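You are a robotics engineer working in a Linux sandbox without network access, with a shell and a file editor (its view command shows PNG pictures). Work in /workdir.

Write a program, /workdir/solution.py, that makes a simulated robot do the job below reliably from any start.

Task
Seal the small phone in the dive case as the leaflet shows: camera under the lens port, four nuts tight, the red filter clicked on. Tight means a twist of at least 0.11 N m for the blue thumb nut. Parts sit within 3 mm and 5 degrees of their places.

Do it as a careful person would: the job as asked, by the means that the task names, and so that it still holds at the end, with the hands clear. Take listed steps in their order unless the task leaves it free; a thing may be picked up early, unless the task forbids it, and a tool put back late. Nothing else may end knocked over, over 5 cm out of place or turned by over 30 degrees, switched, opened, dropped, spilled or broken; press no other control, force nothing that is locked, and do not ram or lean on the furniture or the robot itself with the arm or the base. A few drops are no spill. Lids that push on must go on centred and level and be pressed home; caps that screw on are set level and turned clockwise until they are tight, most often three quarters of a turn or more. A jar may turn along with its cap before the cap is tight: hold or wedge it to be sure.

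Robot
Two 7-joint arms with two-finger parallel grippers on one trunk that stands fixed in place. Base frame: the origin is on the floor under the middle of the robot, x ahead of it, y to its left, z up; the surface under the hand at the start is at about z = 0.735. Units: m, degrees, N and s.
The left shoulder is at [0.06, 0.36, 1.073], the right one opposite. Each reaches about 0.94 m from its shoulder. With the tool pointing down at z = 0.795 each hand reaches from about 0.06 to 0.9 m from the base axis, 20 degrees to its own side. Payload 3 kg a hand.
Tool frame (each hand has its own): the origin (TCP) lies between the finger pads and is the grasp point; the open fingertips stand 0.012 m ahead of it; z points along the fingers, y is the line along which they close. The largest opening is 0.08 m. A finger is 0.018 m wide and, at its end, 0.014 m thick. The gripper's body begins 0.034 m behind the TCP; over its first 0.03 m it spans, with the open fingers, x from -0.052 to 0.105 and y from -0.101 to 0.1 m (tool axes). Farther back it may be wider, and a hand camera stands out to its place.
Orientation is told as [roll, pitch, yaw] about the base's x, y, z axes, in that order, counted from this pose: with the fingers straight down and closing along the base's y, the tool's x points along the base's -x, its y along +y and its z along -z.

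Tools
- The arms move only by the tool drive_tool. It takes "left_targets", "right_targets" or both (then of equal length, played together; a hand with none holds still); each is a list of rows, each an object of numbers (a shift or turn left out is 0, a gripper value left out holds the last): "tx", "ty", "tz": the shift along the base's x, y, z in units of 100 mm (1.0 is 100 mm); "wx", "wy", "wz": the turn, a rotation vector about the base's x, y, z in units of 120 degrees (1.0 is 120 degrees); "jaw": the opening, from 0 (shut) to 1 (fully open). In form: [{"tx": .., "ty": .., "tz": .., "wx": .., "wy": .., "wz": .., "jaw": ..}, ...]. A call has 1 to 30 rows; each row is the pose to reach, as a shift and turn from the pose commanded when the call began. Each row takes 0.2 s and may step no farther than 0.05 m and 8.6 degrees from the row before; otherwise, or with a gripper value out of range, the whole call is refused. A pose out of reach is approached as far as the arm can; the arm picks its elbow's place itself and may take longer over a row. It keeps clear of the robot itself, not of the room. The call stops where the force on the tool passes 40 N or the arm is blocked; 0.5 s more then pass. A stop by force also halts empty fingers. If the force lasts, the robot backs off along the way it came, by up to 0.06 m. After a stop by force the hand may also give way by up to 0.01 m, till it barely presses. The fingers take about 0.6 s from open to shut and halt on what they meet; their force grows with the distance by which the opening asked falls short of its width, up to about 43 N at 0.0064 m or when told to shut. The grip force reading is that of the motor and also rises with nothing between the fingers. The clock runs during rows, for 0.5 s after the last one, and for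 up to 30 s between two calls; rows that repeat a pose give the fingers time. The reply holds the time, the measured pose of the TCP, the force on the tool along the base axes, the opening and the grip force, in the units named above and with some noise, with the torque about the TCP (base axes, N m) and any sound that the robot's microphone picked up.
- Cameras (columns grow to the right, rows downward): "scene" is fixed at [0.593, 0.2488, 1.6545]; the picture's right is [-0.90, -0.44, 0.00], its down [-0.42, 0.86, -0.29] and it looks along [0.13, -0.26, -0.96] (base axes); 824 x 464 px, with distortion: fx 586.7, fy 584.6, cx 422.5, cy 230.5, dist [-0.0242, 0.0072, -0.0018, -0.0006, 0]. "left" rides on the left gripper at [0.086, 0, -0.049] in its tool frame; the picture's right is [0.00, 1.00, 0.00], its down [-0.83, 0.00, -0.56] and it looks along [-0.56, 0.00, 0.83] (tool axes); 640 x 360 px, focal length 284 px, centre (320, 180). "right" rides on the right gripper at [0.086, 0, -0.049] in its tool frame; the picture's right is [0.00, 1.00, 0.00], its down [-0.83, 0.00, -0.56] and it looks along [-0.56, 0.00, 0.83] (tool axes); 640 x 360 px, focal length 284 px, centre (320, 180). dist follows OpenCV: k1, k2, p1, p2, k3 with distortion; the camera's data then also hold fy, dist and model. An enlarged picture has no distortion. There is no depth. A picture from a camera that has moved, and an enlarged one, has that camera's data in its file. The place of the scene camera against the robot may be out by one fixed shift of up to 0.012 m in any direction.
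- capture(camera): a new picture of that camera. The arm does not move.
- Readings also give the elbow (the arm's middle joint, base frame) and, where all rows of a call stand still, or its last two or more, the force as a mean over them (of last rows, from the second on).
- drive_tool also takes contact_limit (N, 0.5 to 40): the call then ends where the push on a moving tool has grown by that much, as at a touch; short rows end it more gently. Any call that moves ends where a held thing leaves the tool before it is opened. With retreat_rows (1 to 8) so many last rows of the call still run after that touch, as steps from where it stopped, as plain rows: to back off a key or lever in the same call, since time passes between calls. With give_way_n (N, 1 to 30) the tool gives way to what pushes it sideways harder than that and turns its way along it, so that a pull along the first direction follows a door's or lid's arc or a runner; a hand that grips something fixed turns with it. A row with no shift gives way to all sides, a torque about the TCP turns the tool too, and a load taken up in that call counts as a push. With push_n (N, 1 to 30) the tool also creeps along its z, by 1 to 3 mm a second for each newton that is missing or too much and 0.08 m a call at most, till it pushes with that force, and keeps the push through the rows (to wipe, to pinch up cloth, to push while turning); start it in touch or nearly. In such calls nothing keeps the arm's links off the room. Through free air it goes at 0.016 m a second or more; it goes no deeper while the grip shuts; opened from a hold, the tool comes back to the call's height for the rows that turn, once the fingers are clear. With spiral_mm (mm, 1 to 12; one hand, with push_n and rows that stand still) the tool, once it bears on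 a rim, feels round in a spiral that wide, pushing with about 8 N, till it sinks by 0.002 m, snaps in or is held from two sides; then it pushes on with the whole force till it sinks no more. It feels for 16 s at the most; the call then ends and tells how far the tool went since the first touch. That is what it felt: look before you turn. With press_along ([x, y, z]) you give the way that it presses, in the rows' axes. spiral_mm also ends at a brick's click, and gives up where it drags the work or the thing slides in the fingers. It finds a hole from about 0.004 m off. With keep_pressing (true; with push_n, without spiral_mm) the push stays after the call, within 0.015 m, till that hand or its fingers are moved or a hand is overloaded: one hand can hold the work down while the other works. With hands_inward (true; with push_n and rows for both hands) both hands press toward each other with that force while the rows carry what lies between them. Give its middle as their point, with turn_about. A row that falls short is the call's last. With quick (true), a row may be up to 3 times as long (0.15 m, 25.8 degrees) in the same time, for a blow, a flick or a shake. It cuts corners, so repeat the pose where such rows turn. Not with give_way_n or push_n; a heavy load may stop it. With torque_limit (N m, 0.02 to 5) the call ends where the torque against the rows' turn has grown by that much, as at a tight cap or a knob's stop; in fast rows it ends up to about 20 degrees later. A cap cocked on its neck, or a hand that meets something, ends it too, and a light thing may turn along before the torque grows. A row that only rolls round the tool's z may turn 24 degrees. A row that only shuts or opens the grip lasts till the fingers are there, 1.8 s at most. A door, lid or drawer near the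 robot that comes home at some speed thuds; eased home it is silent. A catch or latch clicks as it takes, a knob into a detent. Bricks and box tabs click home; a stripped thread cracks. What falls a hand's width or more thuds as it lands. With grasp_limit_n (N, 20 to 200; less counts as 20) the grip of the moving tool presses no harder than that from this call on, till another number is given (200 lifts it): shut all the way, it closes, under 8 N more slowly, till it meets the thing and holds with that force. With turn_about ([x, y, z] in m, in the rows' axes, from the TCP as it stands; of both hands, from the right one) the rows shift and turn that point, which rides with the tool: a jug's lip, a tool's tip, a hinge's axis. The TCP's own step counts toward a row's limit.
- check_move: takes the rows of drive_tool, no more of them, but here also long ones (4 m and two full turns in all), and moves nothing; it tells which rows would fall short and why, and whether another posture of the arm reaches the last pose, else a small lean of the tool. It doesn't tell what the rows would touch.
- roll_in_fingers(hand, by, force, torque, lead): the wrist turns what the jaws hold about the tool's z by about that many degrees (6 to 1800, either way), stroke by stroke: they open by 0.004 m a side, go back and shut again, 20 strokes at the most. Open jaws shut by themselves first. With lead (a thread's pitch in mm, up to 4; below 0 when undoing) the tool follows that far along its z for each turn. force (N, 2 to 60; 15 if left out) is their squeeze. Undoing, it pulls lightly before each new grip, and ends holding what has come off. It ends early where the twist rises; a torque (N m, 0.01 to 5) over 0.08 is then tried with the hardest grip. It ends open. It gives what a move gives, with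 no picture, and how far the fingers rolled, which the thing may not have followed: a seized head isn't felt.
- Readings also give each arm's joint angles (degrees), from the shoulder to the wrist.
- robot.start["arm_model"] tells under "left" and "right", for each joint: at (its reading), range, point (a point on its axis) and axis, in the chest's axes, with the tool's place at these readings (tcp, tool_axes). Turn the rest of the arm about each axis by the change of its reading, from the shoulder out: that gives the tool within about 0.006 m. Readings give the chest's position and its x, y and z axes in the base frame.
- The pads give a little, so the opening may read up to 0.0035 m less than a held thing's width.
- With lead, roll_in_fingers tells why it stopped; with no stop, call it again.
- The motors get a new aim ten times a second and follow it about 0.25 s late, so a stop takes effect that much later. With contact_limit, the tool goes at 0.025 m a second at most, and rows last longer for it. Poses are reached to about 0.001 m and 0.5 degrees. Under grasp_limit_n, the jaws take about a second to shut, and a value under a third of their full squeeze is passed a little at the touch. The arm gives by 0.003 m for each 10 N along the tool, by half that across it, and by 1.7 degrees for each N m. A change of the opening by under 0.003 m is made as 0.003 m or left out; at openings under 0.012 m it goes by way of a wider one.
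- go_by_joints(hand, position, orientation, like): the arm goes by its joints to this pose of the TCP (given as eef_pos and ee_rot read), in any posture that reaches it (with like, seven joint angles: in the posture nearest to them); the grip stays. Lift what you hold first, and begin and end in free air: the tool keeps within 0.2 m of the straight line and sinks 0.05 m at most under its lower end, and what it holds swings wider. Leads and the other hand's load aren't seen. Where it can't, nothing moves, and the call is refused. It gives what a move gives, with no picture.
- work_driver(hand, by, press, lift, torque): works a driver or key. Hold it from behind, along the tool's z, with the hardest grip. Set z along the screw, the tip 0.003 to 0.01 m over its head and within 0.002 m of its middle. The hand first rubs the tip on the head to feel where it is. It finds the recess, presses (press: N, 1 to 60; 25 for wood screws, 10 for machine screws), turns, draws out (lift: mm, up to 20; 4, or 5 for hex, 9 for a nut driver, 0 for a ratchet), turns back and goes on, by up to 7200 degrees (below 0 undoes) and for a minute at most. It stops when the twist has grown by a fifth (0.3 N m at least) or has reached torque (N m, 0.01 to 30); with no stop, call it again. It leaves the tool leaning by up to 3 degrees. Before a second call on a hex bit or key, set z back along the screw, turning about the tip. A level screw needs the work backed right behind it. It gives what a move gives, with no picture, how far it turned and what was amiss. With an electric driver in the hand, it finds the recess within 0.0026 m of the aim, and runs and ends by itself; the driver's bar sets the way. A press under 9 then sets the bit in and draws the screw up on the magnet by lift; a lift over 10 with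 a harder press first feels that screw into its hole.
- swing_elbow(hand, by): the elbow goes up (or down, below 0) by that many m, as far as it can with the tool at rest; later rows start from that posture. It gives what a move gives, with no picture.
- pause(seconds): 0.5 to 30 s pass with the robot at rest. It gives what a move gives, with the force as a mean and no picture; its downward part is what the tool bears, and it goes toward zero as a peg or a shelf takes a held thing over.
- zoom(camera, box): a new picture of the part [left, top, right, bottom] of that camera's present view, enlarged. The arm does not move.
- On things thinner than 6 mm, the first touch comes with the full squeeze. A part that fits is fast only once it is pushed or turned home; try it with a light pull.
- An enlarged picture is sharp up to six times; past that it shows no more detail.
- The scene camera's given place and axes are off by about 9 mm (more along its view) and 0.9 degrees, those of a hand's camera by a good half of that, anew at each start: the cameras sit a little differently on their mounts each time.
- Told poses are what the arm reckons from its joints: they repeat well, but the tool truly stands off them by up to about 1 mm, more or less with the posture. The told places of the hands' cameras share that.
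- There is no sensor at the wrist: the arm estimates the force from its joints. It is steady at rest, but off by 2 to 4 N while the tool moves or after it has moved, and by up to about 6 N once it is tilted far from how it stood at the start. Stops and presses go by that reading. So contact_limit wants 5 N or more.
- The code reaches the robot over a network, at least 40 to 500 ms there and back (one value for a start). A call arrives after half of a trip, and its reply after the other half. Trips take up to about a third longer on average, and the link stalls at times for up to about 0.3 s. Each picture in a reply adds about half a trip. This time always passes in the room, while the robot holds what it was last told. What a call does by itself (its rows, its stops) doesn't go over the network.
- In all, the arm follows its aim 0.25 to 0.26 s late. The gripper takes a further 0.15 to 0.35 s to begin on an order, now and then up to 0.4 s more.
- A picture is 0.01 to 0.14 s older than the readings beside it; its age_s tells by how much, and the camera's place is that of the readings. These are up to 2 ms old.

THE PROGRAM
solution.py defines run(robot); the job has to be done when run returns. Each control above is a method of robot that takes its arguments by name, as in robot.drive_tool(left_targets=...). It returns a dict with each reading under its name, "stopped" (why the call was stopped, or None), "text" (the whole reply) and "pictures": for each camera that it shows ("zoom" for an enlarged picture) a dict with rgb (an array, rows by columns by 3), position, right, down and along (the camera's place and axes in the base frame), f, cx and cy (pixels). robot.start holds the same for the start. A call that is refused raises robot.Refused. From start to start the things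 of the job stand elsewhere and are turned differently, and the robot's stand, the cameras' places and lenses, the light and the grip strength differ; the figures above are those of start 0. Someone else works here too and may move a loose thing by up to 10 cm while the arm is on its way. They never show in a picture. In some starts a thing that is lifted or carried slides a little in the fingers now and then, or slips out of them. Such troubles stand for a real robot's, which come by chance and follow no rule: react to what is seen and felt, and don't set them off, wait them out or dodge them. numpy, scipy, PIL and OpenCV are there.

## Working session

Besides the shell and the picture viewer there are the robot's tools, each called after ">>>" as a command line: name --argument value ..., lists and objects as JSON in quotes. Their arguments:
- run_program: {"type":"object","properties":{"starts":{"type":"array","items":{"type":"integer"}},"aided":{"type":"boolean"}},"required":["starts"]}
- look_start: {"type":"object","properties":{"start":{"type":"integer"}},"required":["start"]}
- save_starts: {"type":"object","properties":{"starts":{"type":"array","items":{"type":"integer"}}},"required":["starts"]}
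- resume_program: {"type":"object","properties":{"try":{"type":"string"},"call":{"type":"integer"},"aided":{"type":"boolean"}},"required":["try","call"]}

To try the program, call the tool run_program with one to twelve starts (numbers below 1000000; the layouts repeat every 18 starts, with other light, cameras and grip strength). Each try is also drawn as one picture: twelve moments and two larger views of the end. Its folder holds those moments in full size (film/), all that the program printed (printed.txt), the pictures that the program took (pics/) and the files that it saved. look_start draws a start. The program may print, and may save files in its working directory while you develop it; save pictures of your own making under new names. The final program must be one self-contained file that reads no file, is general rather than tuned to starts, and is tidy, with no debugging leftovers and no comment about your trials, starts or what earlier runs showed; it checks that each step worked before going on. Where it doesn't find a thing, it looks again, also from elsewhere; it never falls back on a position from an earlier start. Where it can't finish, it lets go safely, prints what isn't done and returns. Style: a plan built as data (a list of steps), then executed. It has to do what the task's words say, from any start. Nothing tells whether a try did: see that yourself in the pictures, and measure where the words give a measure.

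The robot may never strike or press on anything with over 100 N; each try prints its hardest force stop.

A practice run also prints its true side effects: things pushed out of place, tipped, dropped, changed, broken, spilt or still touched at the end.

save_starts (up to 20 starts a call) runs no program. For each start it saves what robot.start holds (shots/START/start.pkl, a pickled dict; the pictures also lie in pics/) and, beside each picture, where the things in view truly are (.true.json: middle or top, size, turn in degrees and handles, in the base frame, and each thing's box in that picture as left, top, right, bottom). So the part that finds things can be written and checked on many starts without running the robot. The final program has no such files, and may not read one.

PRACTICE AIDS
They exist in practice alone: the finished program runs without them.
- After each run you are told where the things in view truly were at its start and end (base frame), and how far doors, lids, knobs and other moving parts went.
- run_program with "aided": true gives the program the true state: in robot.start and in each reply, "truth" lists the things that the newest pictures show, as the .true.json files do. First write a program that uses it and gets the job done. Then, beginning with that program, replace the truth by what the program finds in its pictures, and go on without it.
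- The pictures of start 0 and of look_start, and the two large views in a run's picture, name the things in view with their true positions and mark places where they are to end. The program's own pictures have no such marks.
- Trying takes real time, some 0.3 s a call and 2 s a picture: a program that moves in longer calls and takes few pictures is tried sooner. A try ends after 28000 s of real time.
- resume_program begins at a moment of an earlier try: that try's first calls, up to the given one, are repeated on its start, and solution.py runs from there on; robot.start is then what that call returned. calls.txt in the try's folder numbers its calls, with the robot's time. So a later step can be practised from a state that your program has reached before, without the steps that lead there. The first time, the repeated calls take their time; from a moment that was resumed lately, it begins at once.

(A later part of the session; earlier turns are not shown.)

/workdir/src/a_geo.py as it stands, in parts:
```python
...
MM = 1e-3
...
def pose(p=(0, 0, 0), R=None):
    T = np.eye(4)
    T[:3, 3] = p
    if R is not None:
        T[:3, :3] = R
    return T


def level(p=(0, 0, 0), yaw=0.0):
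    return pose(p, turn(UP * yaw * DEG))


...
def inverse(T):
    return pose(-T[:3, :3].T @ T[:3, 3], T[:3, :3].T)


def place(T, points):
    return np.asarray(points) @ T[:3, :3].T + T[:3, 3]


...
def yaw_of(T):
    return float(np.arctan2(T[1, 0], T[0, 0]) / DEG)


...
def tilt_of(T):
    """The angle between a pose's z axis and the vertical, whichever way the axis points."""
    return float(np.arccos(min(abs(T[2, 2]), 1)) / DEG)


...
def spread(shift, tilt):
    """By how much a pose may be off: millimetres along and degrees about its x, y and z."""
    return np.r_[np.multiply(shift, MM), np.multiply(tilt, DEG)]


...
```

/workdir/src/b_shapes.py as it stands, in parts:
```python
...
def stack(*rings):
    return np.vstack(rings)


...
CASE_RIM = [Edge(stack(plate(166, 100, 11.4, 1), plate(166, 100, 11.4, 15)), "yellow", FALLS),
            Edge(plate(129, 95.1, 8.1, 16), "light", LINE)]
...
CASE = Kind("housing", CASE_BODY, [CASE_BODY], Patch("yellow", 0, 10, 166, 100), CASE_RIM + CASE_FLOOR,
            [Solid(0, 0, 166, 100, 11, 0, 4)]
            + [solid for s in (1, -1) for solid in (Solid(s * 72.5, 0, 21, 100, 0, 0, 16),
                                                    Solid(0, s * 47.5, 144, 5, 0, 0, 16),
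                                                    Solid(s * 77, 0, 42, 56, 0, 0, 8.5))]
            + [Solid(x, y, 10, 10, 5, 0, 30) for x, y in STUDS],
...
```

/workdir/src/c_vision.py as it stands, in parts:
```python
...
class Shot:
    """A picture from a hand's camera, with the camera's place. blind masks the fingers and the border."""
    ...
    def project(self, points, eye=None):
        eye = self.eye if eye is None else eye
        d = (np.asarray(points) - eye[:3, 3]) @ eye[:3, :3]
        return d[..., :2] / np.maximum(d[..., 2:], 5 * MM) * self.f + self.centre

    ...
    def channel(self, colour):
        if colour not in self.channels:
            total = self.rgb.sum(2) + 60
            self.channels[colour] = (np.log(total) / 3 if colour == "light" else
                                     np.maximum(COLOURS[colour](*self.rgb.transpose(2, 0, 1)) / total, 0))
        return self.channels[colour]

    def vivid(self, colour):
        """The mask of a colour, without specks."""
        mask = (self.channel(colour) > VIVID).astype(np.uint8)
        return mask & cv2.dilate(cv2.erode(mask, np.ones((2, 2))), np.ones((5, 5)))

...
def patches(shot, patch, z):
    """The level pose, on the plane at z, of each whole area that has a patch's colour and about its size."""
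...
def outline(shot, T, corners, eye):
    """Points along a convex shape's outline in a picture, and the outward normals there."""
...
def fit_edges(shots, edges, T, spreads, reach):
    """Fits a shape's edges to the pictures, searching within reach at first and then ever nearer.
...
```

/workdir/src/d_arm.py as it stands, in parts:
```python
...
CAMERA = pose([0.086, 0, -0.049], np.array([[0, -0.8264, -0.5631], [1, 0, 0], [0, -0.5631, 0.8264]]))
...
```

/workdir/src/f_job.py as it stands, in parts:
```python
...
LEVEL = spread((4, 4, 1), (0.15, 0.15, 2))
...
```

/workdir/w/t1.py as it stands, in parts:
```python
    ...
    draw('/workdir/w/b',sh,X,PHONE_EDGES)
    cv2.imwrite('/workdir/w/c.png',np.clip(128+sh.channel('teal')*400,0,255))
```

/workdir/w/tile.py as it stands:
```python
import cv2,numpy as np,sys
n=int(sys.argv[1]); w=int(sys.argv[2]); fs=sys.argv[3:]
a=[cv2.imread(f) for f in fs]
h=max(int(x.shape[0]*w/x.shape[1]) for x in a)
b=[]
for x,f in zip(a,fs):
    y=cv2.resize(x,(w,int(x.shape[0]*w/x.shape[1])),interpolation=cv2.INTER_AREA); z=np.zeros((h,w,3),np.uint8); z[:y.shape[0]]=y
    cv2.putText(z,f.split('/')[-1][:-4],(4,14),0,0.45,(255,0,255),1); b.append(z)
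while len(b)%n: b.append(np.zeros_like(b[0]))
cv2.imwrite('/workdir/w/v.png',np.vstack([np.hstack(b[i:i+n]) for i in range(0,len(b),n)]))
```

>>> run_program --starts '[7]'

```text
start 7: the program ran to its end; ended at 1082 s after 503 calls; force stops 2, the hardest at 40 N; side effects: none; picture: runs/021_start7/film.png
truly, at the start (base frame, m): dive housing middle [0.65, -0.011, 0.756], turned -93.0 degrees; small teal phone middle [0.681, 0.141, 0.745], turned 91.0 degrees; clear housing lid middle [0.686, -0.207, 0.75], turned 147.0 degrees; blue thumb nut middle [0.533, 0.072, 0.746], turned 127.0 degrees; blue thumb nut middle [0.512, 0.031, 0.746], turned 70.0 degrees; blue thumb nut middle [0.526, 0.232, 0.746], turned 157.0 degrees; blue thumb nut middle [0.784, 0.01, 0.744], turned -109.0 degrees; red lens filter middle [0.524, 0.163, 0.747], turned 35.0 degrees; dive case board middle [0.642, -0.01, 0.738], turned -93.0 degrees; dive case leaflet middle [0.941, -0.022, 0.868], turned -82.0 degrees
truly, at the end (base frame, m): dive housing middle [0.355, -0.07, 0.75], turned -92.0 degrees; small teal phone middle [0.363, -0.069, 0.743], turned -92.0 degrees; clear housing lid middle [0.362, -0.069, 0.76], turned -92.0 degrees; blue thumb nut middle [0.288, -0.105, 0.761], turned -151.0 degrees; blue thumb nut middle [0.437, -0.035, 0.761], turned 49.0 degrees; blue thumb nut middle [0.291, -0.029, 0.761], turned -133.0 degrees; blue thumb nut middle [0.784, 0.01, 0.744], turned -110.0 degrees; red lens filter middle [0.524, 0.163, 0.747], turned 35.0 degrees
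.4 tilt 0.0 | housing [363. -69.]; phone [363. -69.]; lid [362. -68.]; nut [438. -34.]; nut [ 288. -104.]; nut [291. -28.]; nut [779.  11.]; filter [523. 164.]
[  960.4 c420 p118]   fit housing q 0.82 [363.1 -68.8 734.1] yaw -2.6 tilt 0.5 | d [ 0.2  0.  -0.1] 
[  964.6 c422 p119]   fit housing q 0.90 [362.5 -69.6 734. ] yaw -2.7 tilt 0.2 | d [-0.6 -0.8 -0.1] 
[  968.6 c425 p119]    feel right 14.0 short 0.0 F [-0.9 -0.8  0.3] gap 0.0283
[  980.3 c426 p119]    roll_in_fingers ['fingers rolled: 2.0', 'strokes: 2', 'stopped: the twist at the wrist rose to the torque asked for']
[  986.4 c435 p123]   fit housing q 0.83 [362.7 -69.2 734.2] yaw -2.5 tilt 0.2 | d [0.2 0.4 0.2] 
[  986.4 c435 p123]   fit nut q 0.46 [291.2 -27.9 761.5] yaw 5.0 tilt 29.7 | d [0.  0.4 1. ] 
Setback at 'screw nut 3 down': the nut is not seen where it should be
[ 1005.6 c450 p129]   board q 0.70
[ 1005.6 c450 p129]   board [640.4 -11.4 734.6] yaw -2.4 tilt 0.0 | housing [348. -27.]; phone [348. -26.]; lid [347. -26.]; nut [396.  40.]; nut [299. -93.]; nut [265. -25.]; nut [438. -38.]; nut [780.   9.]; nut [ 286. -111.]; nut [438. -24.]; nut [287. -33.]; filter [523. 164.]
[ 1016.0 c457 p131]   fit housing q 0.05 [349.1 -26.  751.1] yaw 18.3 tilt 10.3 | d [ 1.6  0.7 10.4] 
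Setback at 'screw nut 3 down': the housing is not seen where it should be
[ 1035.8 c472 p137]   board q 0.80
[ 1035.8 c472 p137]   board [640.8 -10.6 734.6] yaw -2.5 tilt 0.0 | housing [348. -27.]; phone [348. -26.]; lid [347. -26.]; nut [396.  40.]; nut [299. -93.]; nut [265. -25.]; nut [437. -40.]; nut [780.  11.]; nut [439. -25.]; nut [289. -30.]; filter [524. 163.]
[ 1047.1 c479 p139]   fit housing q 0.03 [346.8 -23.7 740.4] yaw 25.4 tilt 7.2 | d [-0.8  3.  -0.3] 
Setback at 'screw nut 3 down': the housing is not seen where it should be
[ 1066.8 c494 p145]   board q 0.84
[ 1066.8 c494 p145]   board [640.7  -9.4 734.6] yaw -2.5 tilt 0.0 | housing [348. -27.]; phone [348. -26.]; lid [347. -26.]; nut [396.  40.]; nut [299. -93.]; nut [265. -25.]; nut [439. -38.]; nut [779.  10.]; nut [437. -25.]; nut [289. -30.]; filter [523. 164.]
[ 1077.3 c501 p147]   fit housing q 0.05 [347.8 -21.6 740.1] yaw 22.0 tilt 5.2 | d [ 0.3  5.1 -0.6] 
Setback at 'screw nut 3 down': the housing is not seen where it should be
Not done: screw nut 3 down; set nut 4 on its stud; screw nut 4 down; tighten nuts 1 and 2; tighten nuts 3 and 4; set the filter on the port; click the filter on; draw the hands back
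[ 1081.8 c503 p147] end real 552 s
```

```bash
cd /workdir; cut -c1-230 runs/021*/printed.txt | head -190
```

```text
[    0.0 c0 p0] == 0 find the housing  (real 0 s, table 735.0)
[   16.3 c14 p6]   board q 0.86
[   16.3 c14 p6]   board [638.3 -10.5 735. ] yaw -2.4 tilt 0.0 | housing [655. -11.]; phone [677. 141.]; lid [ 690. -196.]; nut [509.  31.]; nut [530.  71.]; nut [522. 232.]; nut [778.  10.]; filter [521. 163.]
[   16.3 c14 p6] == 1 calibrate the cameras  (real 6 s, table 735.0)
[   34.1 c32 p12]   fit housing q 0.96 [657.8 -10.2 739.8] yaw -2.9 tilt 0.1 | d [ 3.   1.1 -1.2] [ 1.21  0.89 -1.28 -0.07 -0.49  0.38]
[   58.5 c52 p18]   fit housing q 0.94 [656.6 -10.5 741.1] yaw -2.1 tilt 0.2 | d [-1.2 -0.3  1.3] [ 1.93  1.54  4.78 -0.18  0.17 -0.25]
[   58.5 c52 p18] == 2 find the parts  (real 24 s, table 734.8)
[   77.6 c66 p24]   board q 0.86
[   77.6 c66 p24]   board [641.8  -8.9 734.8] yaw -2.5 tilt 0.0 | housing [657. -11.]; phone [681. 142.]; lid [ 693. -195.]; nut [513.  32.]; nut [533.  72.]; nut [526. 233.]; nut [781.  10.]; filter [524. 164.]
[   77.6 c66 p24] == 3 bring the housing within reach of both hands  (real 31 s, table 734.8)
[   87.2 c73 p26]   fit housing q 0.93 [657.8 -10.2 740. ] yaw -2.9 tilt 0.5 | d [ 1.2  0.3 -1.1] 
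[   94.1 c79 p28]   fit housing q 0.90 [657.8 -10.  739.7] yaw -2.9 tilt 0.3 | d [-0.   0.1 -0.3] 
[   96.9 c82 p29]   fit housing q 0.92 [657.9 -10.5 739.6] yaw -2.9 tilt 0.0 | d [ 0.1 -0.4 -0. ] 
[  100.7 c85 p29]    feel right 16.0 short 0.0 F [ 0.  -0.2  0.7] gap 0.0332
[  103.7 c87 p29]   grasp housing right cost 5.0 final False lean 0 yaw 87 stretch 0.555 open 33 gap 20.6 grip 26.0 held [  0.3 -72.5  23. ] 0
[  111.2 c92 p29]    drive_tool ['stopped in row 1 (right hand): the force on the tool passed its limit at 40 N (the readings are from after the stop); the commande']
[  111.2 c92 p29]    feel right 24.0 short 3.8 F [-0.4 -0.1 -1.7] gap 0.0206
[  114.4 c94 p29]   put housing [369.5 -57.1 734.8] yaw -0.1 tilt 0.0 lean 0
[  121.3 c101 p31]   fit housing q 0.78 [370.  -57.6 733.4] yaw -0.2 tilt 0.4 | d [ 0.6 -0.6 -1.3] 
[  121.3 c101 p31] == 4 calibrate the cameras at the place of work  (real 49 s, table 734.8)
[  139.1 c119 p37]   fit housing q 0.91 [370.1 -57.5 734. ] yaw -0.2 tilt 0.2 | d [0.1 0.1 0.6] [ 1.88  1.54 -1.62  0.01 -0.65  0.23]
[  163.2 c139 p43]   fit housing q 0.97 [369.  -57.9 734.9] yaw 0.5 tilt 0.4 | d [-1.1 -0.4  0.9] [ 1.24  2.25  5.03  0.11  0.33 -0.11]
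[  163.2 c139 p43] == 5 lay the phone in, camera at the port's end  (real 65 s, table 734.7)
[  170.4 c145 p45]   fit phone q 1.00 [680.2 141.2 740.4] yaw -178.4 tilt 0.2 | d [-1.  -0.4 -0.3] 
[  173.2 c149 p46]   fit phone q 1.00 [680.9 141.1 740.4] yaw -178.1 tilt 0.1 | d [ 0.7 -0.1  0. ] 
[  175.9 c151 p46]    feel left 16.0 short 0.0 F [-0.8 -1.2  1.5] gap 0.0676
[  179.4 c153 p46]   grasp phone left cost 0.0 final True lean 0 yaw 2 stretch 0.581 open 68 gap 55.6 grip 25.8 held [ 0.6  0.  13.8] 0
[  188.1 c158 p47]   fit phone q 1.00 [368.7 -57.4 774.9] yaw 0.7 tilt 0.6 | d [-0.5  0.6  0.6] 
[  188.1 c159 p48]   fit housing q 1.00 [369.  -57.5 735.2] yaw 0.5 tilt 0.1 | d [0.  0.4 0.3] 
[  191.4 c161 p48]    feel left 18.0 short 2.0 F [-0.4 -0.5  2. ] gap 0.0556
[  201.7 c172 p52]   fit housing q 0.63 [368.9 -58.3 734.7] yaw 0.5 tilt 0.2 | d [-0.1 -0.8 -0.5] 
[  201.7 c172 p52]   fit phone q 1.00 [369.4 -58.2 738.6] yaw 0.6 tilt 0.2 | d [ 0.4 -0.6 -0.6] 
[  201.7 c172 p52]   measured phone [0.5 0.2 3.9] yaw 0.2 tilt 0.2
[  201.7 c172 p52] == 6 put the lid on, port over the camera  (real 82 s, table 734.7)
[  212.8 c179 p54]   fit lid q 1.00 [ 687.1 -205.5  740.8] yaw -123.5 tilt 0.6 | d [ -5.6 -10.7   0. ] 
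[  215.1 c182 p55]   fit lid q 1.00 [ 687.2 -205.2  740.8] yaw -123.6 tilt 0.0 | d [ 0.1  0.3 -0. ] 
[  218.8 c185 p55]    feel right 16.0 short 0.0 F [-0.3  1.2  0.1] gap 0.0275
[  221.8 c187 p55]   grasp lid right cost 0.2 final True lean 0 yaw 56 stretch 0.570 open 28 gap 15.5 grip 26.4 held [ 2.7  0.  19.5] 0
[  228.1 c191 p56]   fit lid q 1.00 [370.1 -58.3 775.2] yaw -0.5 tilt 1.2 | d [ 1.7  0.2 -3.8] 
[  228.1 c192 p57]   fit housing q 0.93 [370.1 -58.2 734.4] yaw -0.3 tilt 0.1 | d [ 1.2  0.1 -0.3] 
[  232.2 c195 p57]    feel right 20.0 short 1.9 F [ 0.5 -1.8  1.6] gap 0.0155
[  241.5 c205 p61]   fit housing q 0.91 [370.1 -57.6 734. ] yaw -0.5 tilt 0.1 | d [ 0.1  0.6 -0.4] 
[  241.5 c205 p61]   fit lid q 0.96 [369.6 -56.8 750.6] yaw -0.7 tilt 0.4 | d [-0.5  1.5  0.1] 
[  241.5 c205 p61]   measured lid [-0.5  0.9 16.5] yaw -0.3 tilt 0.4
[  241.5 c205 p61] == 7 set nut 1 on its stud  (real 98 s, table 734.7)
[  253.7 c213 p63]   fit nut q 0.90 [511.2  31.9 746.3] yaw -3.2 tilt 1.5 | d [-1.3 -0.4  0.1] 
[  258.4 c217 p64]   fit nut q 0.90 [510.9  31.9 746.3] yaw -2.6 tilt 0.0 | d [-0.3  0.   0. ] 
[  261.2 c219 p64]    feel left 16.0 short 0.0 F [-0.6 -0.4  2.4] gap 0.03
[  264.2 c221 p64]   grasp nut left cost 0.0 final True lean 0 yaw -123 stretch 0.483 open 30 gap 16.2 grip 26.4 held [-0.6  0.   8.4] 0
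[  267.0 c224 p65]   fit nut q 0.89 [444.4 -19.4 810.8] yaw -150.3 tilt 0.5 | d [0.8 0.9 1. ] 
[  267.0 c225 p66]   fit housing q 0.91 [369.1 -58.5 734.9] yaw 0.2 tilt 0.1 | d [-1.1 -0.8  0.9] 
[  270.4 c227 p66]    feel left 11.0 short 2.7 F [-0.6 -1.6  1.1] gap 0.0162
[  278.9 c237 p70]   fit housing q 0.77 [369.3 -58.5 734.5] yaw 0.0 tilt 0.2 | d [ 0.2 -0.1 -0.4] 
[  278.9 c237 p70]   fit nut q 0.66 [442.2 -20.  766.3] yaw 8.3 tilt 5.1 | d [0.4 0.1 0.8] 
[  278.9 c237 p70]   measured nut [73.  38.5 31.8] yaw 8.3 tilt 5.1
[  278.9 c237 p70] == 8 screw nut 1 down  (real 116 s, table 734.7)
[  288.3 c241 p71]   fit housing q 0.83 [369.7 -57.2 734. ] yaw -0.5 tilt 0.2 | d [ 0.4  1.3 -0.5] 
[  291.2 c243 p71]    feel right 14.0 short 0.0 F [-1.7 -0.2 -0.1] gap 0.0275
[  332.3 c244 p71]    roll_in_fingers ['fingers rolled: 760.0', 'strokes: 5']
[  340.5 c248 p72]   fit housing q 0.84 [369.  -57.6 734. ] yaw -1.6 tilt 0.3 | d [-0.7 -0.5 -0. ] 
[  344.5 c251 p72]    feel right 14.0 short 0.0 F [ 0.1  0.2 -0.7] gap 0.0273
[  385.2 c252 p72]    roll_in_fingers ['fingers rolled: 760.0', 'strokes: 5']
[  393.4 c256 p73]   fit housing q 0.85 [368.4 -58.8 734.3] yaw -2.7 tilt 0.3 | d [-0.6 -1.1  0.3] 
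[  397.3 c259 p73]    feel right 14.0 short 0.0 F [ 0.5 -1.2 -1.2] gap 0.0262
[  442.2 c260 p73]    roll_in_fingers ['fingers rolled: 624.0', 'strokes: 6', 'stopped: the twist at the wrist rose to the torque asked for']
[  449.6 c269 p77]   fit housing q 0.92 [367.5 -59.5 734.6] yaw -3.4 tilt 0.2 | d [-0.8 -0.8  0.3] 
[  449.6 c269 p77]   fit nut q 0.56 [442.8 -25.6 760.9] yaw -10.4 tilt 11.0 | d [-0.3 -1.6 -0.5] 
[  449.6 c269 p77]   measured nut [73.1 38.4 26.3] yaw -7.0 tilt 11.0
[  449.6 c269 p77] == 9 set nut 2 on its stud  (real 189 s, table 734.7)
[  461.0 c276 p79]   fit nut q 0.87 [531.9  72.  746.6] yaw -2.0 tilt 2.6 | d [-1.3 -0.3  0.4] 
[  466.0 c280 p80]   fit nut q 0.94 [531.8  72.3 746.6] yaw -1.6 tilt 0.0 | d [-0.1  0.2  0. ] 
[  468.8 c282 p80]    feel left 16.0 short 0.0 F [-0.5 -0.6  0.6] gap 0.0313
[  471.7 c284 p80]   grasp nut left cost 0.0 final True lean 0 yaw -107 stretch 0.478 open 30 gap 16.8 grip 25.9 held [-0.2  0.   8.8] 0
[  475.6 c287 p81]   fit nut q 0.90 [291.6 -93.7 811. ] yaw -33.8 tilt 1.0 | d [-0.5 -0.3  0.8] 
[  475.6 c288 p82]   fit housing q 0.87 [367.  -59.9 734.9] yaw -2.7 tilt 0.1 | d [-0.5 -0.4  0.3] 
[  479.0 c290 p82]    feel left 11.0 short 2.6 F [-0.6  0.2  3.2] gap 0.0168
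[  490.0 c300 p86]   fit housing q 0.87 [366.6 -59.7 735.1] yaw -2.8 tilt 0.4 | d [-0.4  0.2  0.2] 
[  490.0 c300 p86]   fit nut q 0.65 [291.7 -94.4 766.4] yaw -3.5 tilt 5.5 | d [-0.6  0.2  1. ] 
[  490.0 c300 p86]   measured nut [-73.1 -38.3  31.3] yaw -0.7 tilt 5.5
[  490.0 c300 p86] == 10 screw nut 2 down  (real 205 s, table 734.7)
[  499.8 c304 p87]   fit housing q 0.82 [367.8 -60.2 734.2] yaw -3.7 tilt 0.6 | d [ 1.2 -0.5 -1. ] 
[  503.0 c306 p87]    feel right 14.0 short 0.0 F [-0.7 -0.5 -0.4] gap 0.0262
[  543.3 c307 p87]    roll_in_fingers ['fingers rolled: 760.0', 'strokes: 5']
[  551.5 c311 p88]   fit housing q 0.84 [366.3 -60.8 733.8] yaw -4.0 tilt 0.9 | d [-1.5 -0.6 -0.3] 
[  554.4 c313 p88]    feel right 14.0 short 0.0 F [-0.9 -0.2  0.5] gap 0.0283
[  595.0 c314 p88]    roll_in_fingers ['fingers rolled: 760.0', 'strokes: 5']
[  603.5 c318 p89]   fit housing q 0.84 [364.5 -63.3 734. ] yaw -3.9 tilt 0.8 | d [-1.7 -2.5  0.1] 
[  606.4 c320 p89]    feel right 14.0 short 0.0 F [ 1.2 -0.4 -0.9] gap 0.0283
[  660.0 c321 p89]    roll_in_fingers ['fingers rolled: 624.0', 'strokes: 7', 'stopped: the twist at the wrist rose to the torque asked for']
[  668.1 c330 p93]   fit housing q 0.85 [364.4 -64.1 734.4] yaw -4.1 tilt 0.1 | d [-0.1 -0.7  0.4] 
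[  668.1 c330 p93]   fit nut q 0.78 [288.8 -96.8 761.1] yaw -1.9 tilt 3.1 | d [-0.   0.1  1.5] 
[  668.1 c330 p93]   measured nut [-73.1 -38.1  26.7] yaw 2.2 tilt 3.1
[  668.1 c330 p93] == 11 set nut 3 on its stud  (real 302 s, table 734.7)
[  679.5 c337 p95]   fit nut q 0.92 [525.1 232.4 746.8] yaw -1.7 tilt 0.6 | d [-0.8 -0.6  0.5] 
[  684.2 c341 p96]   fit nut q 0.95 [525.  232.6 746.8] yaw -1.6 tilt 0.0 | d [-0.1  0.3  0. ] 
[  687.0 c343 p96]    feel left 16.0 short 0.0 F [-1.4  0.2  2.2] gap 0.0307
[  690.0 c345 p96]   grasp nut left cost 0.0 final True lean 0 yaw -107 stretch 0.410 open 30 gap 17.0 grip 26.0 held [-0.3  0.   8.7] 0
[  694.0 c348 p97]   fit nut q 0.88 [293.2 -21.  810.6] yaw -34.1 tilt 0.6 | d [-0.3 -0.3  0.6] 
[  694.0 c349 p98]   fit housing q 0.83 [364.  -64.1 734.3] yaw -3.5 tilt 0.3 | d [-0.4 -0.1 -0. ] 
[  697.5 c351 p98]    feel left 11.0 short 3.1 F [0.2 1.2 2.7] gap 0.0168
[  708.3 c361 p102]   fit housing q 0.71 [363.1 -63.5 735.2] yaw -3.6 tilt 0.1 | d [-0.9  0.7  0.9] 
[  708.3 c361 p102]   fit nut q 0.72 [292.6 -21.1 766.6] yaw 2.3 tilt 2.7 | d [-1.   0.8  1.4] 
[  708.3 c361 p102]   measured nut [-73.1  37.8  31.4] yaw 5.9 tilt 2.7
[  708.3 c361 p102] == 12 screw nut 3 down  (real 323 s, table 734.7)
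[  718.4 c365 p103]   fit housing q 0.90 [363.4 -64.3 734.1] yaw -4.1 tilt 0.2 | d [ 0.3 -0.8 -1.1] 
[  721.6 c367 p103]    feel right 14.0 short 0.0 F [-0.7  0.4  0.7] gap 0.0283
[  762.5 c368 p103]    roll_in_fingers ['fingers rolled: 760.0', 'strokes: 5']
[  770.7 c372 p104]   fit housing q 0.63 [361.8 -65.8 731.4] yaw -3.5 tilt 0.2 | d [-1.7 -1.5 -2.8] 
[  773.8 c374 p104]    feel right 14.0 short 0.0 F [-0.8  0.2 -0.3] gap 0.0273
[  814.5 c375 p104]    roll_in_fingers ['fingers rolled: 760.0', 'strokes: 5']
[  822.7 c379 p105]   fit housing q 0.64 [362.1 -67.2 731.4] yaw -2.8 tilt 0.2 | d [ 0.3 -1.5  0. ] 
[  825.8 c381 p105]    drive_tool ['stopped in row 1 (right hand): the force on the tool passed its limit at 40 N (the readings are from after the stop); the commande']
[  825.8 c381 p105]    feel right 14.0 short 0.9 F [ 0.2 -0.2  0.1] gap 0.0265
[  890.5 c382 p105]    roll_in_fingers ['fingers rolled: 476.0', 'strokes: 10']
[  897.1 c386 p106]   fit housing q 0.64 [361.5 -69.4 731.4] yaw -2.5 tilt 0.2 | d [-0.5 -2.2 -0. ] 
[  900.5 c388 p106]    feel right 14.0 short 1.6 F [ 0.5 -0.5 -0.2] gap 0.0262
[  924.7 c389 p106]    roll_in_fingers ['fingers rolled: 120.0', 'strokes: 4', 'stopped: the twist at the wrist rose to the torque asked for']
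[  931.1 c398 p110]   fit housing q 0.86 [362.8 -68.8 734.2] yaw -2.5 tilt 0.2 | d [1.3 0.5 2.8] 
[  931.1 c398 p110]   fit nut q 0.54 [291.6 -27.3 761. ] yaw 10.0 tilt 9.8 | d [1.5 1.1 3. ] 
Setback at 'screw nut 3 down': the nut is not seen where it should be
[  950.8 c413 p116]   board q 0.76
[  950.8 c413 p116]   board [640.3  -9.4 734.6] yaw -2.4 tilt 0.0 | housing [363. -69.]; phone [363. -69.]; lid [362. -68.]; nut [438. -34.]; nut [ 288. -104.]; nut [291. -28.]; nut [779.  11.]; filter [523. 164.]
[  960.4 c420 p118]   fit housing q 0.82 [363.1 -68.8 734.1] yaw -2.6 tilt 0.5 | d [ 0.2  0.  -0.1] 
[  964.6 c422 p119]   fit housing q 0.90 [362.5 -69.6 734. ] yaw -2.7 tilt 0.2 | d [-0.6 -0.8 -0.1] 
[  968.6 c425 p119]    feel right 14.0 short 0.0 F [-0.9 -0.8  0.3] gap 0.0283
[  980.3 c426 p119]    roll_in_fingers ['fingers rolled: 2.0', 'strokes: 2', 'stopped: the twist at the wrist rose to the torque asked for']
[  986.4 c435 p123]   fit housing q 0.83 [362.7 -69.2 734.2] yaw -2.5 tilt 0.2 | d [0.2 0.4 0.2] 
[  986.4 c435 p123]   fit nut q 0.46 [291.2 -27.9 761.5] yaw 5.0 tilt 29.7 | d [0.  0.4 1. ] 
Setback at 'screw nut 3 down': the nut is not seen where it should be
[ 1005.6 c450 p129]   board q 0.70
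[ 1005.6 c450 p129]   board [640.4 -11.4 734.6] yaw -2.4 tilt 0.0 | housing [348. -27.]; phone [348. -26.]; lid [347. -26.]; nut [396.  40.]; nut [299. -93.]; nut [265. -25.]; nut [438. -38.]; nut [780.   9.]; nut [ 286. -111.]; n
[ 1016.0 c457 p131]   fit housing q 0.05 [349.1 -26.  751.1] yaw 18.3 tilt 10.3 | d [ 1.6  0.7 10.4] 
Setback at 'screw nut 3 down': the housing is not seen where it should be
[ 1035.8 c472 p137]   board q 0.80
[ 1035.8 c472 p137]   board [640.8 -10.6 734.6] yaw -2.5 tilt 0.0 | housing [348. -27.]; phone [348. -26.]; lid [347. -26.]; nut [396.  40.]; nut [299. -93.]; nut [265. -25.]; nut [437. -40.]; nut [780.  11.]; nut [439. -25.]; nut
[ 1047.1 c479 p139]   fit housing q 0.03 [346.8 -23.7 740.4] yaw 25.4 tilt 7.2 | d [-0.8  3.  -0.3] 
Setback at 'screw nut 3 down': the housing is not seen where it should be
[ 1066.8 c494 p145]   board q 0.84
[ 1066.8 c494 p145]   board [640.7  -9.4 734.6] yaw -2.5 tilt 0.0 | housing [348. -27.]; phone [348. -26.]; lid [347. -26.]; nut [396.  40.]; nut [299. -93.]; nut [265. -25.]; nut [439. -38.]; nut [779.  10.]; nut [437. -25.]; nut
[ 1077.3 c501 p147]   fit housing q 0.05 [347.8 -21.6 740.1] yaw 22.0 tilt 5.2 | d [ 0.3  5.1 -0.6] 
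Setback at 'screw nut 3 down': the housing is not seen where it should be
Not done: screw nut 3 down; set nut 4 on its stud; screw nut 4 down; tighten nuts 1 and 2; tighten nuts 3 and 4; set the filter on the port; click the filter on; draw the hands back
[ 1081.8 c503 p147] end real 552 s
```

View /workdir/runs/021_start7/film.png

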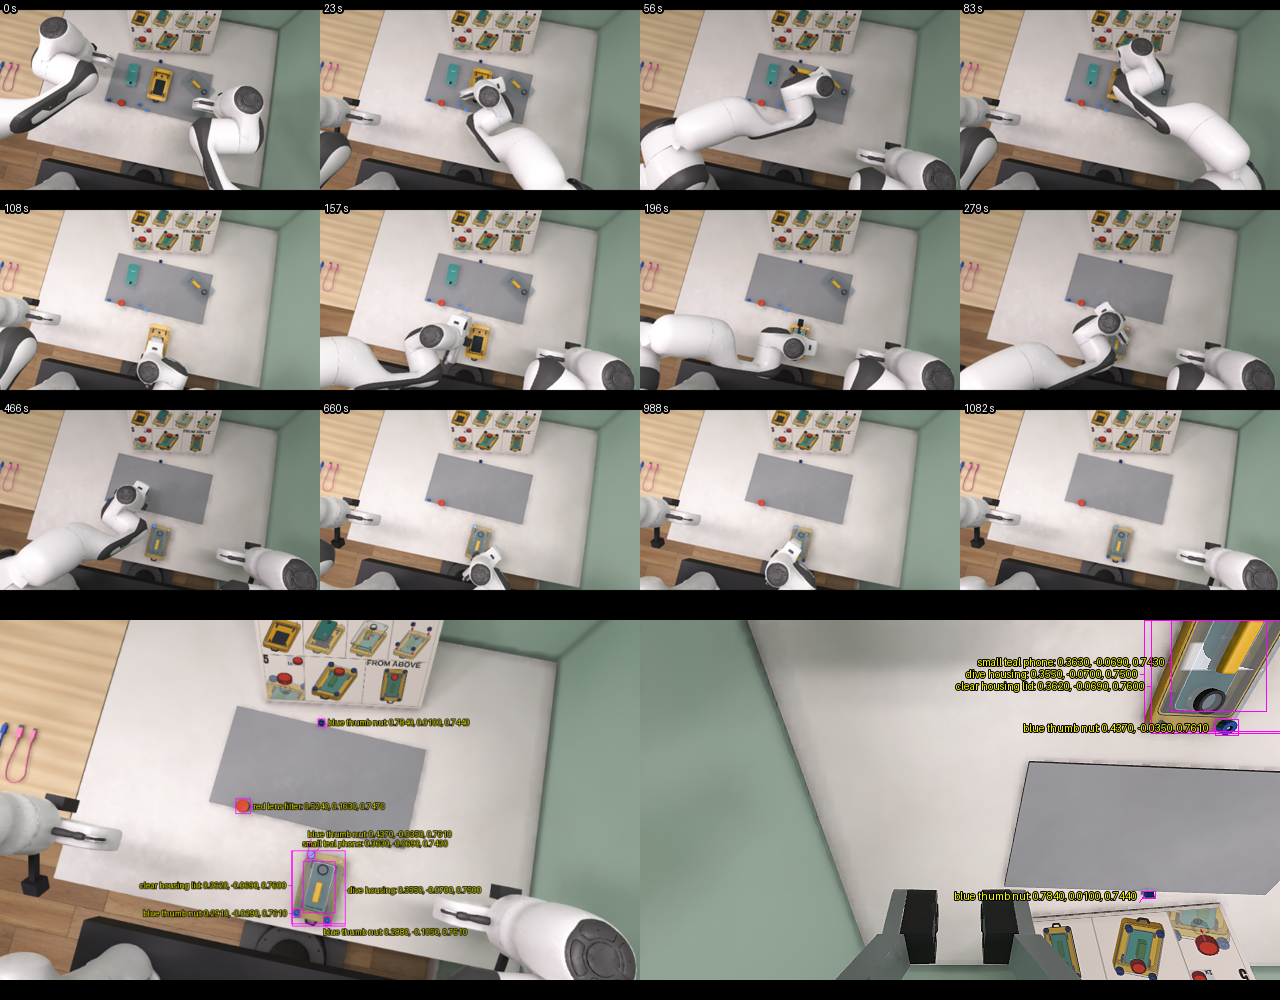

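```bash
cd /workdir; ls runs/021*/pics | grep png | tr '\n' ' '; sed -n 365,375p runs/021*/calls.txt | cut -c1-150
```

```text
000_left.png 000_right.png 000_scene.png 003_left.png 006_left.png 008_left.png 012_right.png 014_right.png 016_right.png 020_zoom.png 024_zoom.png 027_zoom.png 030_zoom.png 034_zoom.png 038_zoom.png 045_zoom.png 048_zoom.png 052_zoom.png 055_zoom.png 059_zoom.png 062_zoom.png 066_left.png 068_left.png 071_left.png 074_right.png 077_right.png 079_right.png 084_zoom.png 087_zoom.png 091_zoom.png 094_zoom.png 098_zoom.png 117_zoom.png 121_zoom.png 124_zoom.png 127_zoom.png 131_zoom.png 134_zoom.png 137_zoom.png 141_zoom.png 147_zoom.png 150_zoom.png 153_zoom.png 157_zoom.png 160_zoom.png 163_zoom.png 167_zoom.png 170_zoom.png 174_zoom.png 185_zoom.png 186_left.png 195_zoom.png 196_zoom.png 199_zoom.png 200_zoom.png 205_zoom.png 208_zoom.png 211_zoom.png 221_right.png 222_zoom.png 231_zoom.png 232_zoom.png 235_zoom.png 236_zoom.png 242_zoom.png 245_zoom.png 249_zoom.png 257_zoom.png 258_zoom.png 265_zoom.png 266_zoom.png 270_zoom.png 271_zoom.png 275_zoom.png 283_zoom.png 292_zoom.png 301_zoom.png 302_zoom.png 305_zoom.png 306_zoom.png 310_zoom.png 313_zoom.png 318_zoom.png 325_zoom.png 326_zoom.png 333_zoom.png 334_zoom.png 337_zoom.png 338_zoom.png 343_zoom.png 351_zoom.png 359_zoom.png 367_zoom.png 368_zoom.png 371_zoom.png 372_zoom.png 376_zoom.png 379_zoom.png 383_zoom.png 390_zoom.png 391_zoom.png 399_zoom.png 400_zoom.png 403_zoom.png 404_zoom.png 408_zoom.png 416_zoom.png 424_zoom.png 432_zoom.png 439_zoom.png 440_zoom.png 443_zoom.png 444_zoom.png 449_left.png 451_left.png 453_left.png 456_right.png 458_right.png 460_right.png 464_zoom.png 467_zoom.png 469_zoom.png 477_zoom.png 478_zoom.png 481_zoom.png 482_zoom.png 487_left.png 489_left.png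 491_left.png 494_right.png 496_right.png 498_right.png 502_zoom.png 505_zoom.png 509_left.png 511_left.png 513_left.png 516_right.png 518_right.png 520_right.png 525_zoom.png 528_zoom.png 532_left.png 534_left.png 536_left.png 539_right.png 541_right.png 543_right.png 547_zoom.png 550_zoom.png 365 718.5 s zoom
366 720.4 s drive_tool
367 721.6 s drive_tool
368 762.5 s roll_in_fingers
369 763.7 s drive_tool
370 768.3 s drive_tool
371 770.7 s drive_tool
372 770.8 s zoom
373 772.7 s drive_tool
374 773.8 s drive_tool
375 814.5 s roll_in_fingers
```

```bash
cd /workdir; d=runs/021_start7/pics; python w/tile.py 3 640 $d/{301,305,439,443,477,481,408,416,424,196,200,186}_*.png
```

```text
(no output)
```

View /workdir/w/v.png

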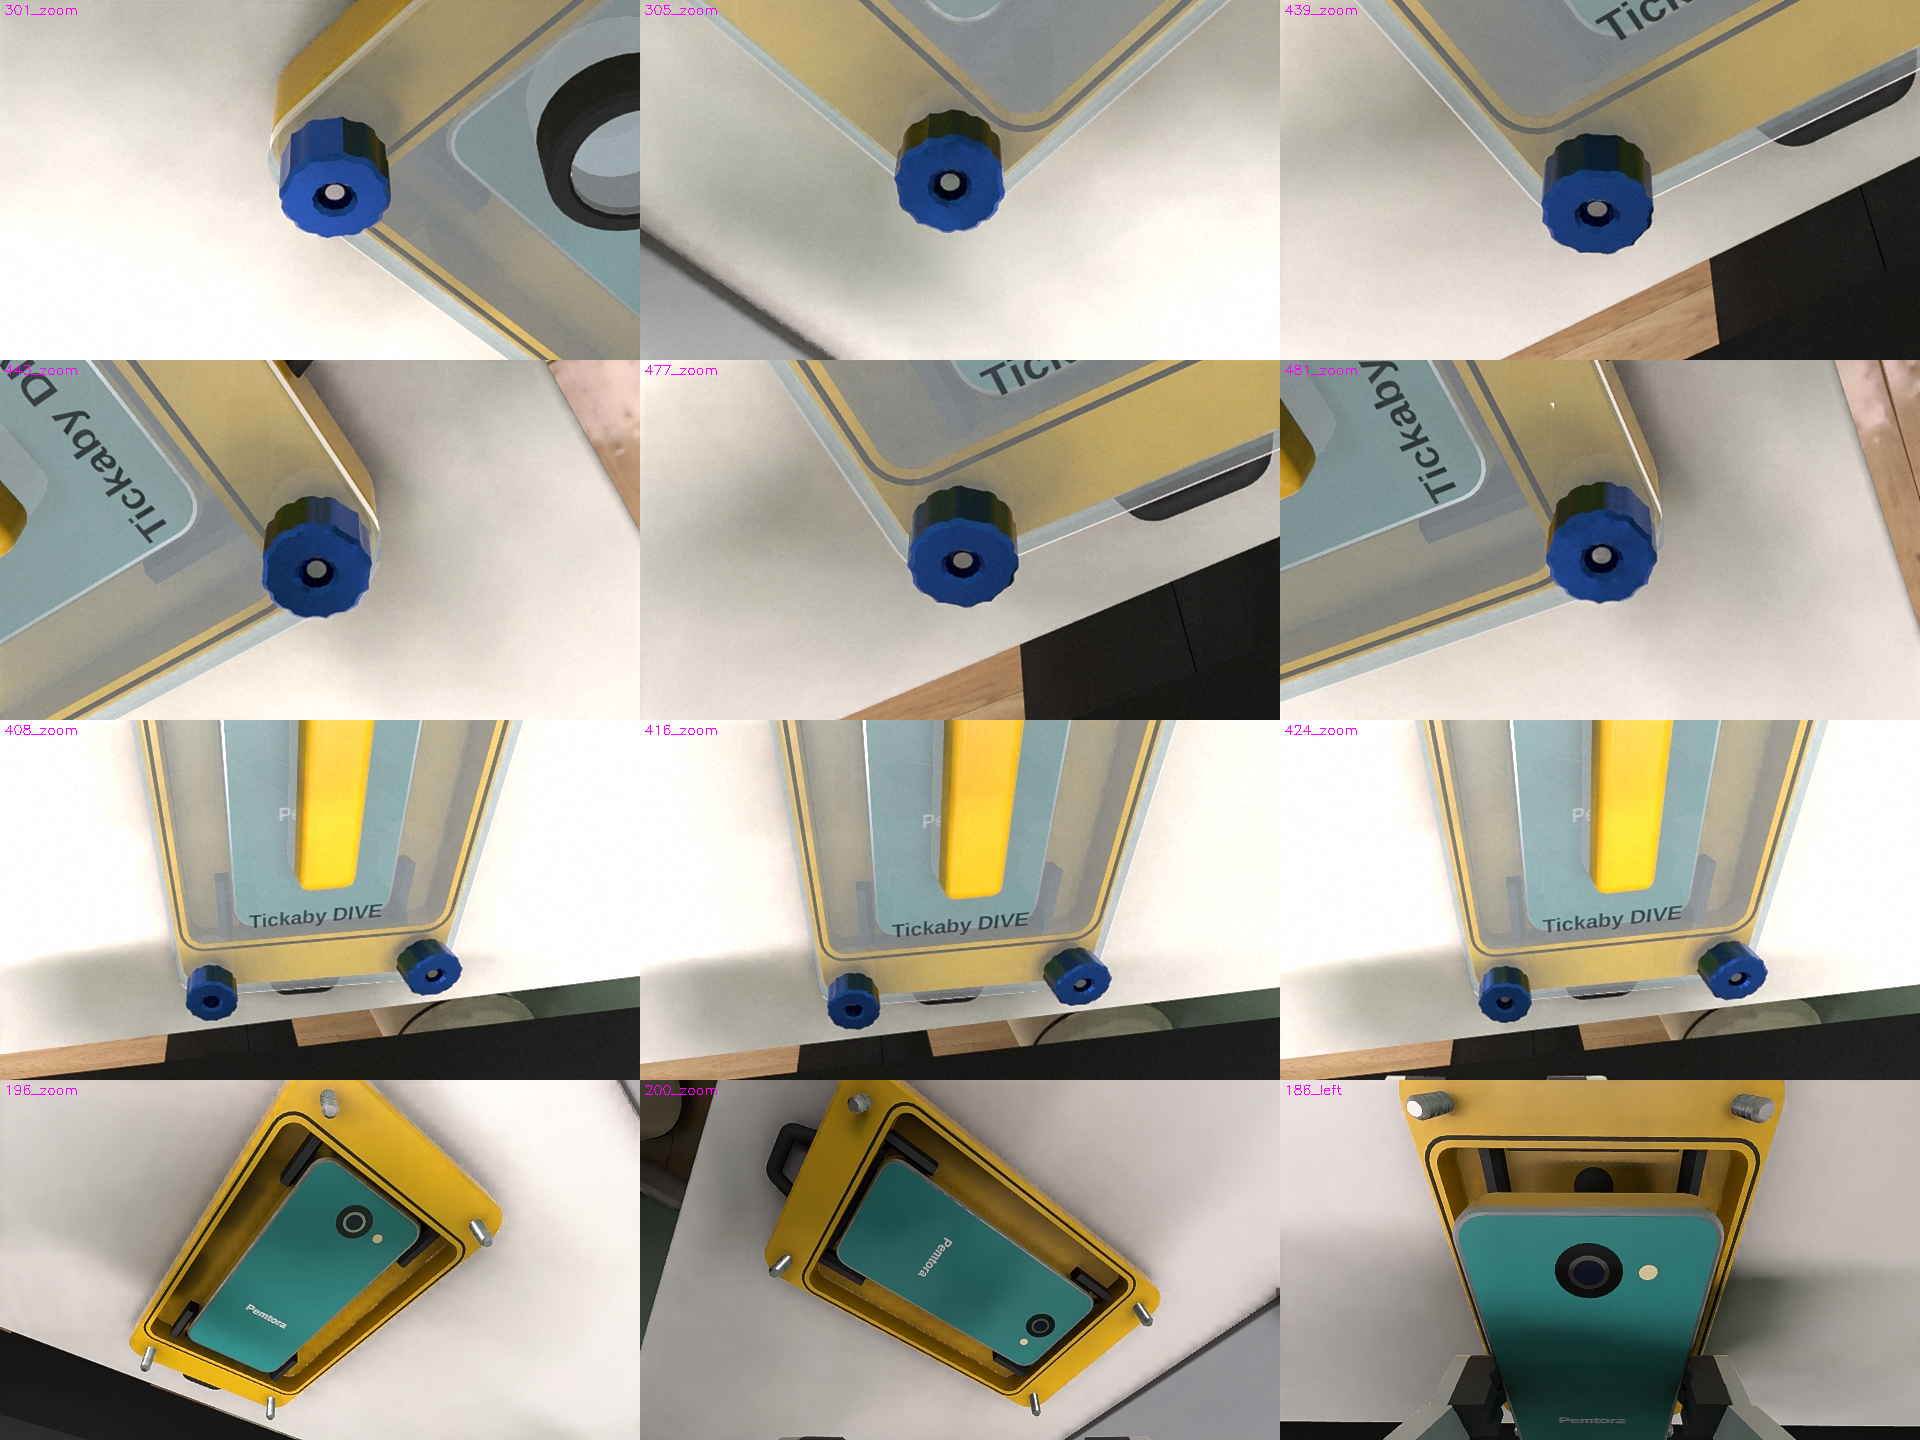

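```bash
cd /workdir; cat > w/off3.py <<'EOF'
import glob,json,pickle,sys
exec(''.join(open(f).read() for f in sorted(glob.glob('/workdir/src/*.py'))))
np.set_printoptions(suppress=True,linewidth=200)
def show(T): return f'{(T[:3,3]*1e3).round(2)} yaw {yaw_of(T):.1f} tilt {tilt_of(T):.1f}'
class FA: pass
def load(p,mount,gap=.028):
    p=glob.glob(p+'_*.json')[0][:-5]
    j=json.load(open(p+'.json')); a=FA(); a.mount=np.array(mount); a.gap=gap
    j['rgb']=cv2.imread(p+'.png')[:,:,::-1]
    axes=np.stack([j[k] for k in ("right","down","along")],1)
    a.tcp=pose(j['position'],axes)@inverse(CAMERA)
    return Shot(j,a)
def draw(name,shot,T,edges,up=1,colour=(255,0,255),im=None):
    if im is None:
        im=np.ascontiguousarray(shot.rgb[:,:,::-1].astype(np.uint8)); im[shot.blind>0]//=2
        im=cv2.resize(im,None,fx=up,fy=up,interpolation=cv2.INTER_CUBIC)
    for e in edges:
        P,_=outline(shot,T,e.corners,shot.eye)
        for q in np.clip((shot.project(place(T,P))+.5)*up-.5,-1000,3000): cv2.circle(im,tuple(np.round(q*8).astype(int).tolist()),8,colour,-1,cv2.LINE_AA,3)
    if name: cv2.imwrite('/workdir/w/'+name+'.png',im)
    return im
EOF
cat > w/t2.py <<'EOF'
exec(open('/workdir/w/off3.py').read())
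d='/workdir/runs/021_start7/'; st=pickle.load(open(d+'state12.pkl','rb')); ML,MR=st['mount']
T=level([.3634,-.0643,.7341],-4.1)
s=load(d+'pics/416',MR); f=fit_edges([s],CASE_RIM,T,LEVEL,5*MM); print(show(f.pose),f.quality); draw('a',s,f.pose,CASE_RIM,2)
f=fit_edges([s],CASE_RIM,T,spread((4,4,.03),(.03,.03,2)),5*MM); print(show(f.pose),f.quality); draw('b',s,f.pose,CASE_RIM,2)
cv2.imwrite('/workdir/w/c.png',np.clip(s.channel('yellow')*900,0,255))
ims=[]
for n,m in ((487,ML),(489,ML),(491,ML),(494,MR),(496,MR),(498,MR)):
    s=load(d+f'pics/{n}',m,.015); print(n,[show(T) for T in patches(s,CASE.patch,.751)])
    im=s.rgb[:,:,::-1].astype(np.uint8).copy(); im[s.vivid('yellow')>0]=(255,0,255); ims.append(im)
cv2.imwrite('/workdir/w/d.png',np.vstack([np.hstack(ims[:3]),np.hstack(ims[3:])]))
EOF
python w/t2.py; python w/tile.py 2 1000 w/a.png w/b.png w/c.png w/d.png
```

```text
[361.78 -65.75 731.31] yaw -3.5 tilt 0.1 0.6349206349206349
[363.7  -66.25 734.07] yaw -3.5 tilt 0.0 0.9016393442622951
487 ['[347.62 -26.48 751.  ] yaw 26.0 tilt 0.0']
489 []
491 []
494 []
496 []
498 [][ WARN:0@0.418] global loadsave.cpp:1063 imwrite_ Unsupported depth image for selected encoder is fallbacked to CV_8U.
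```

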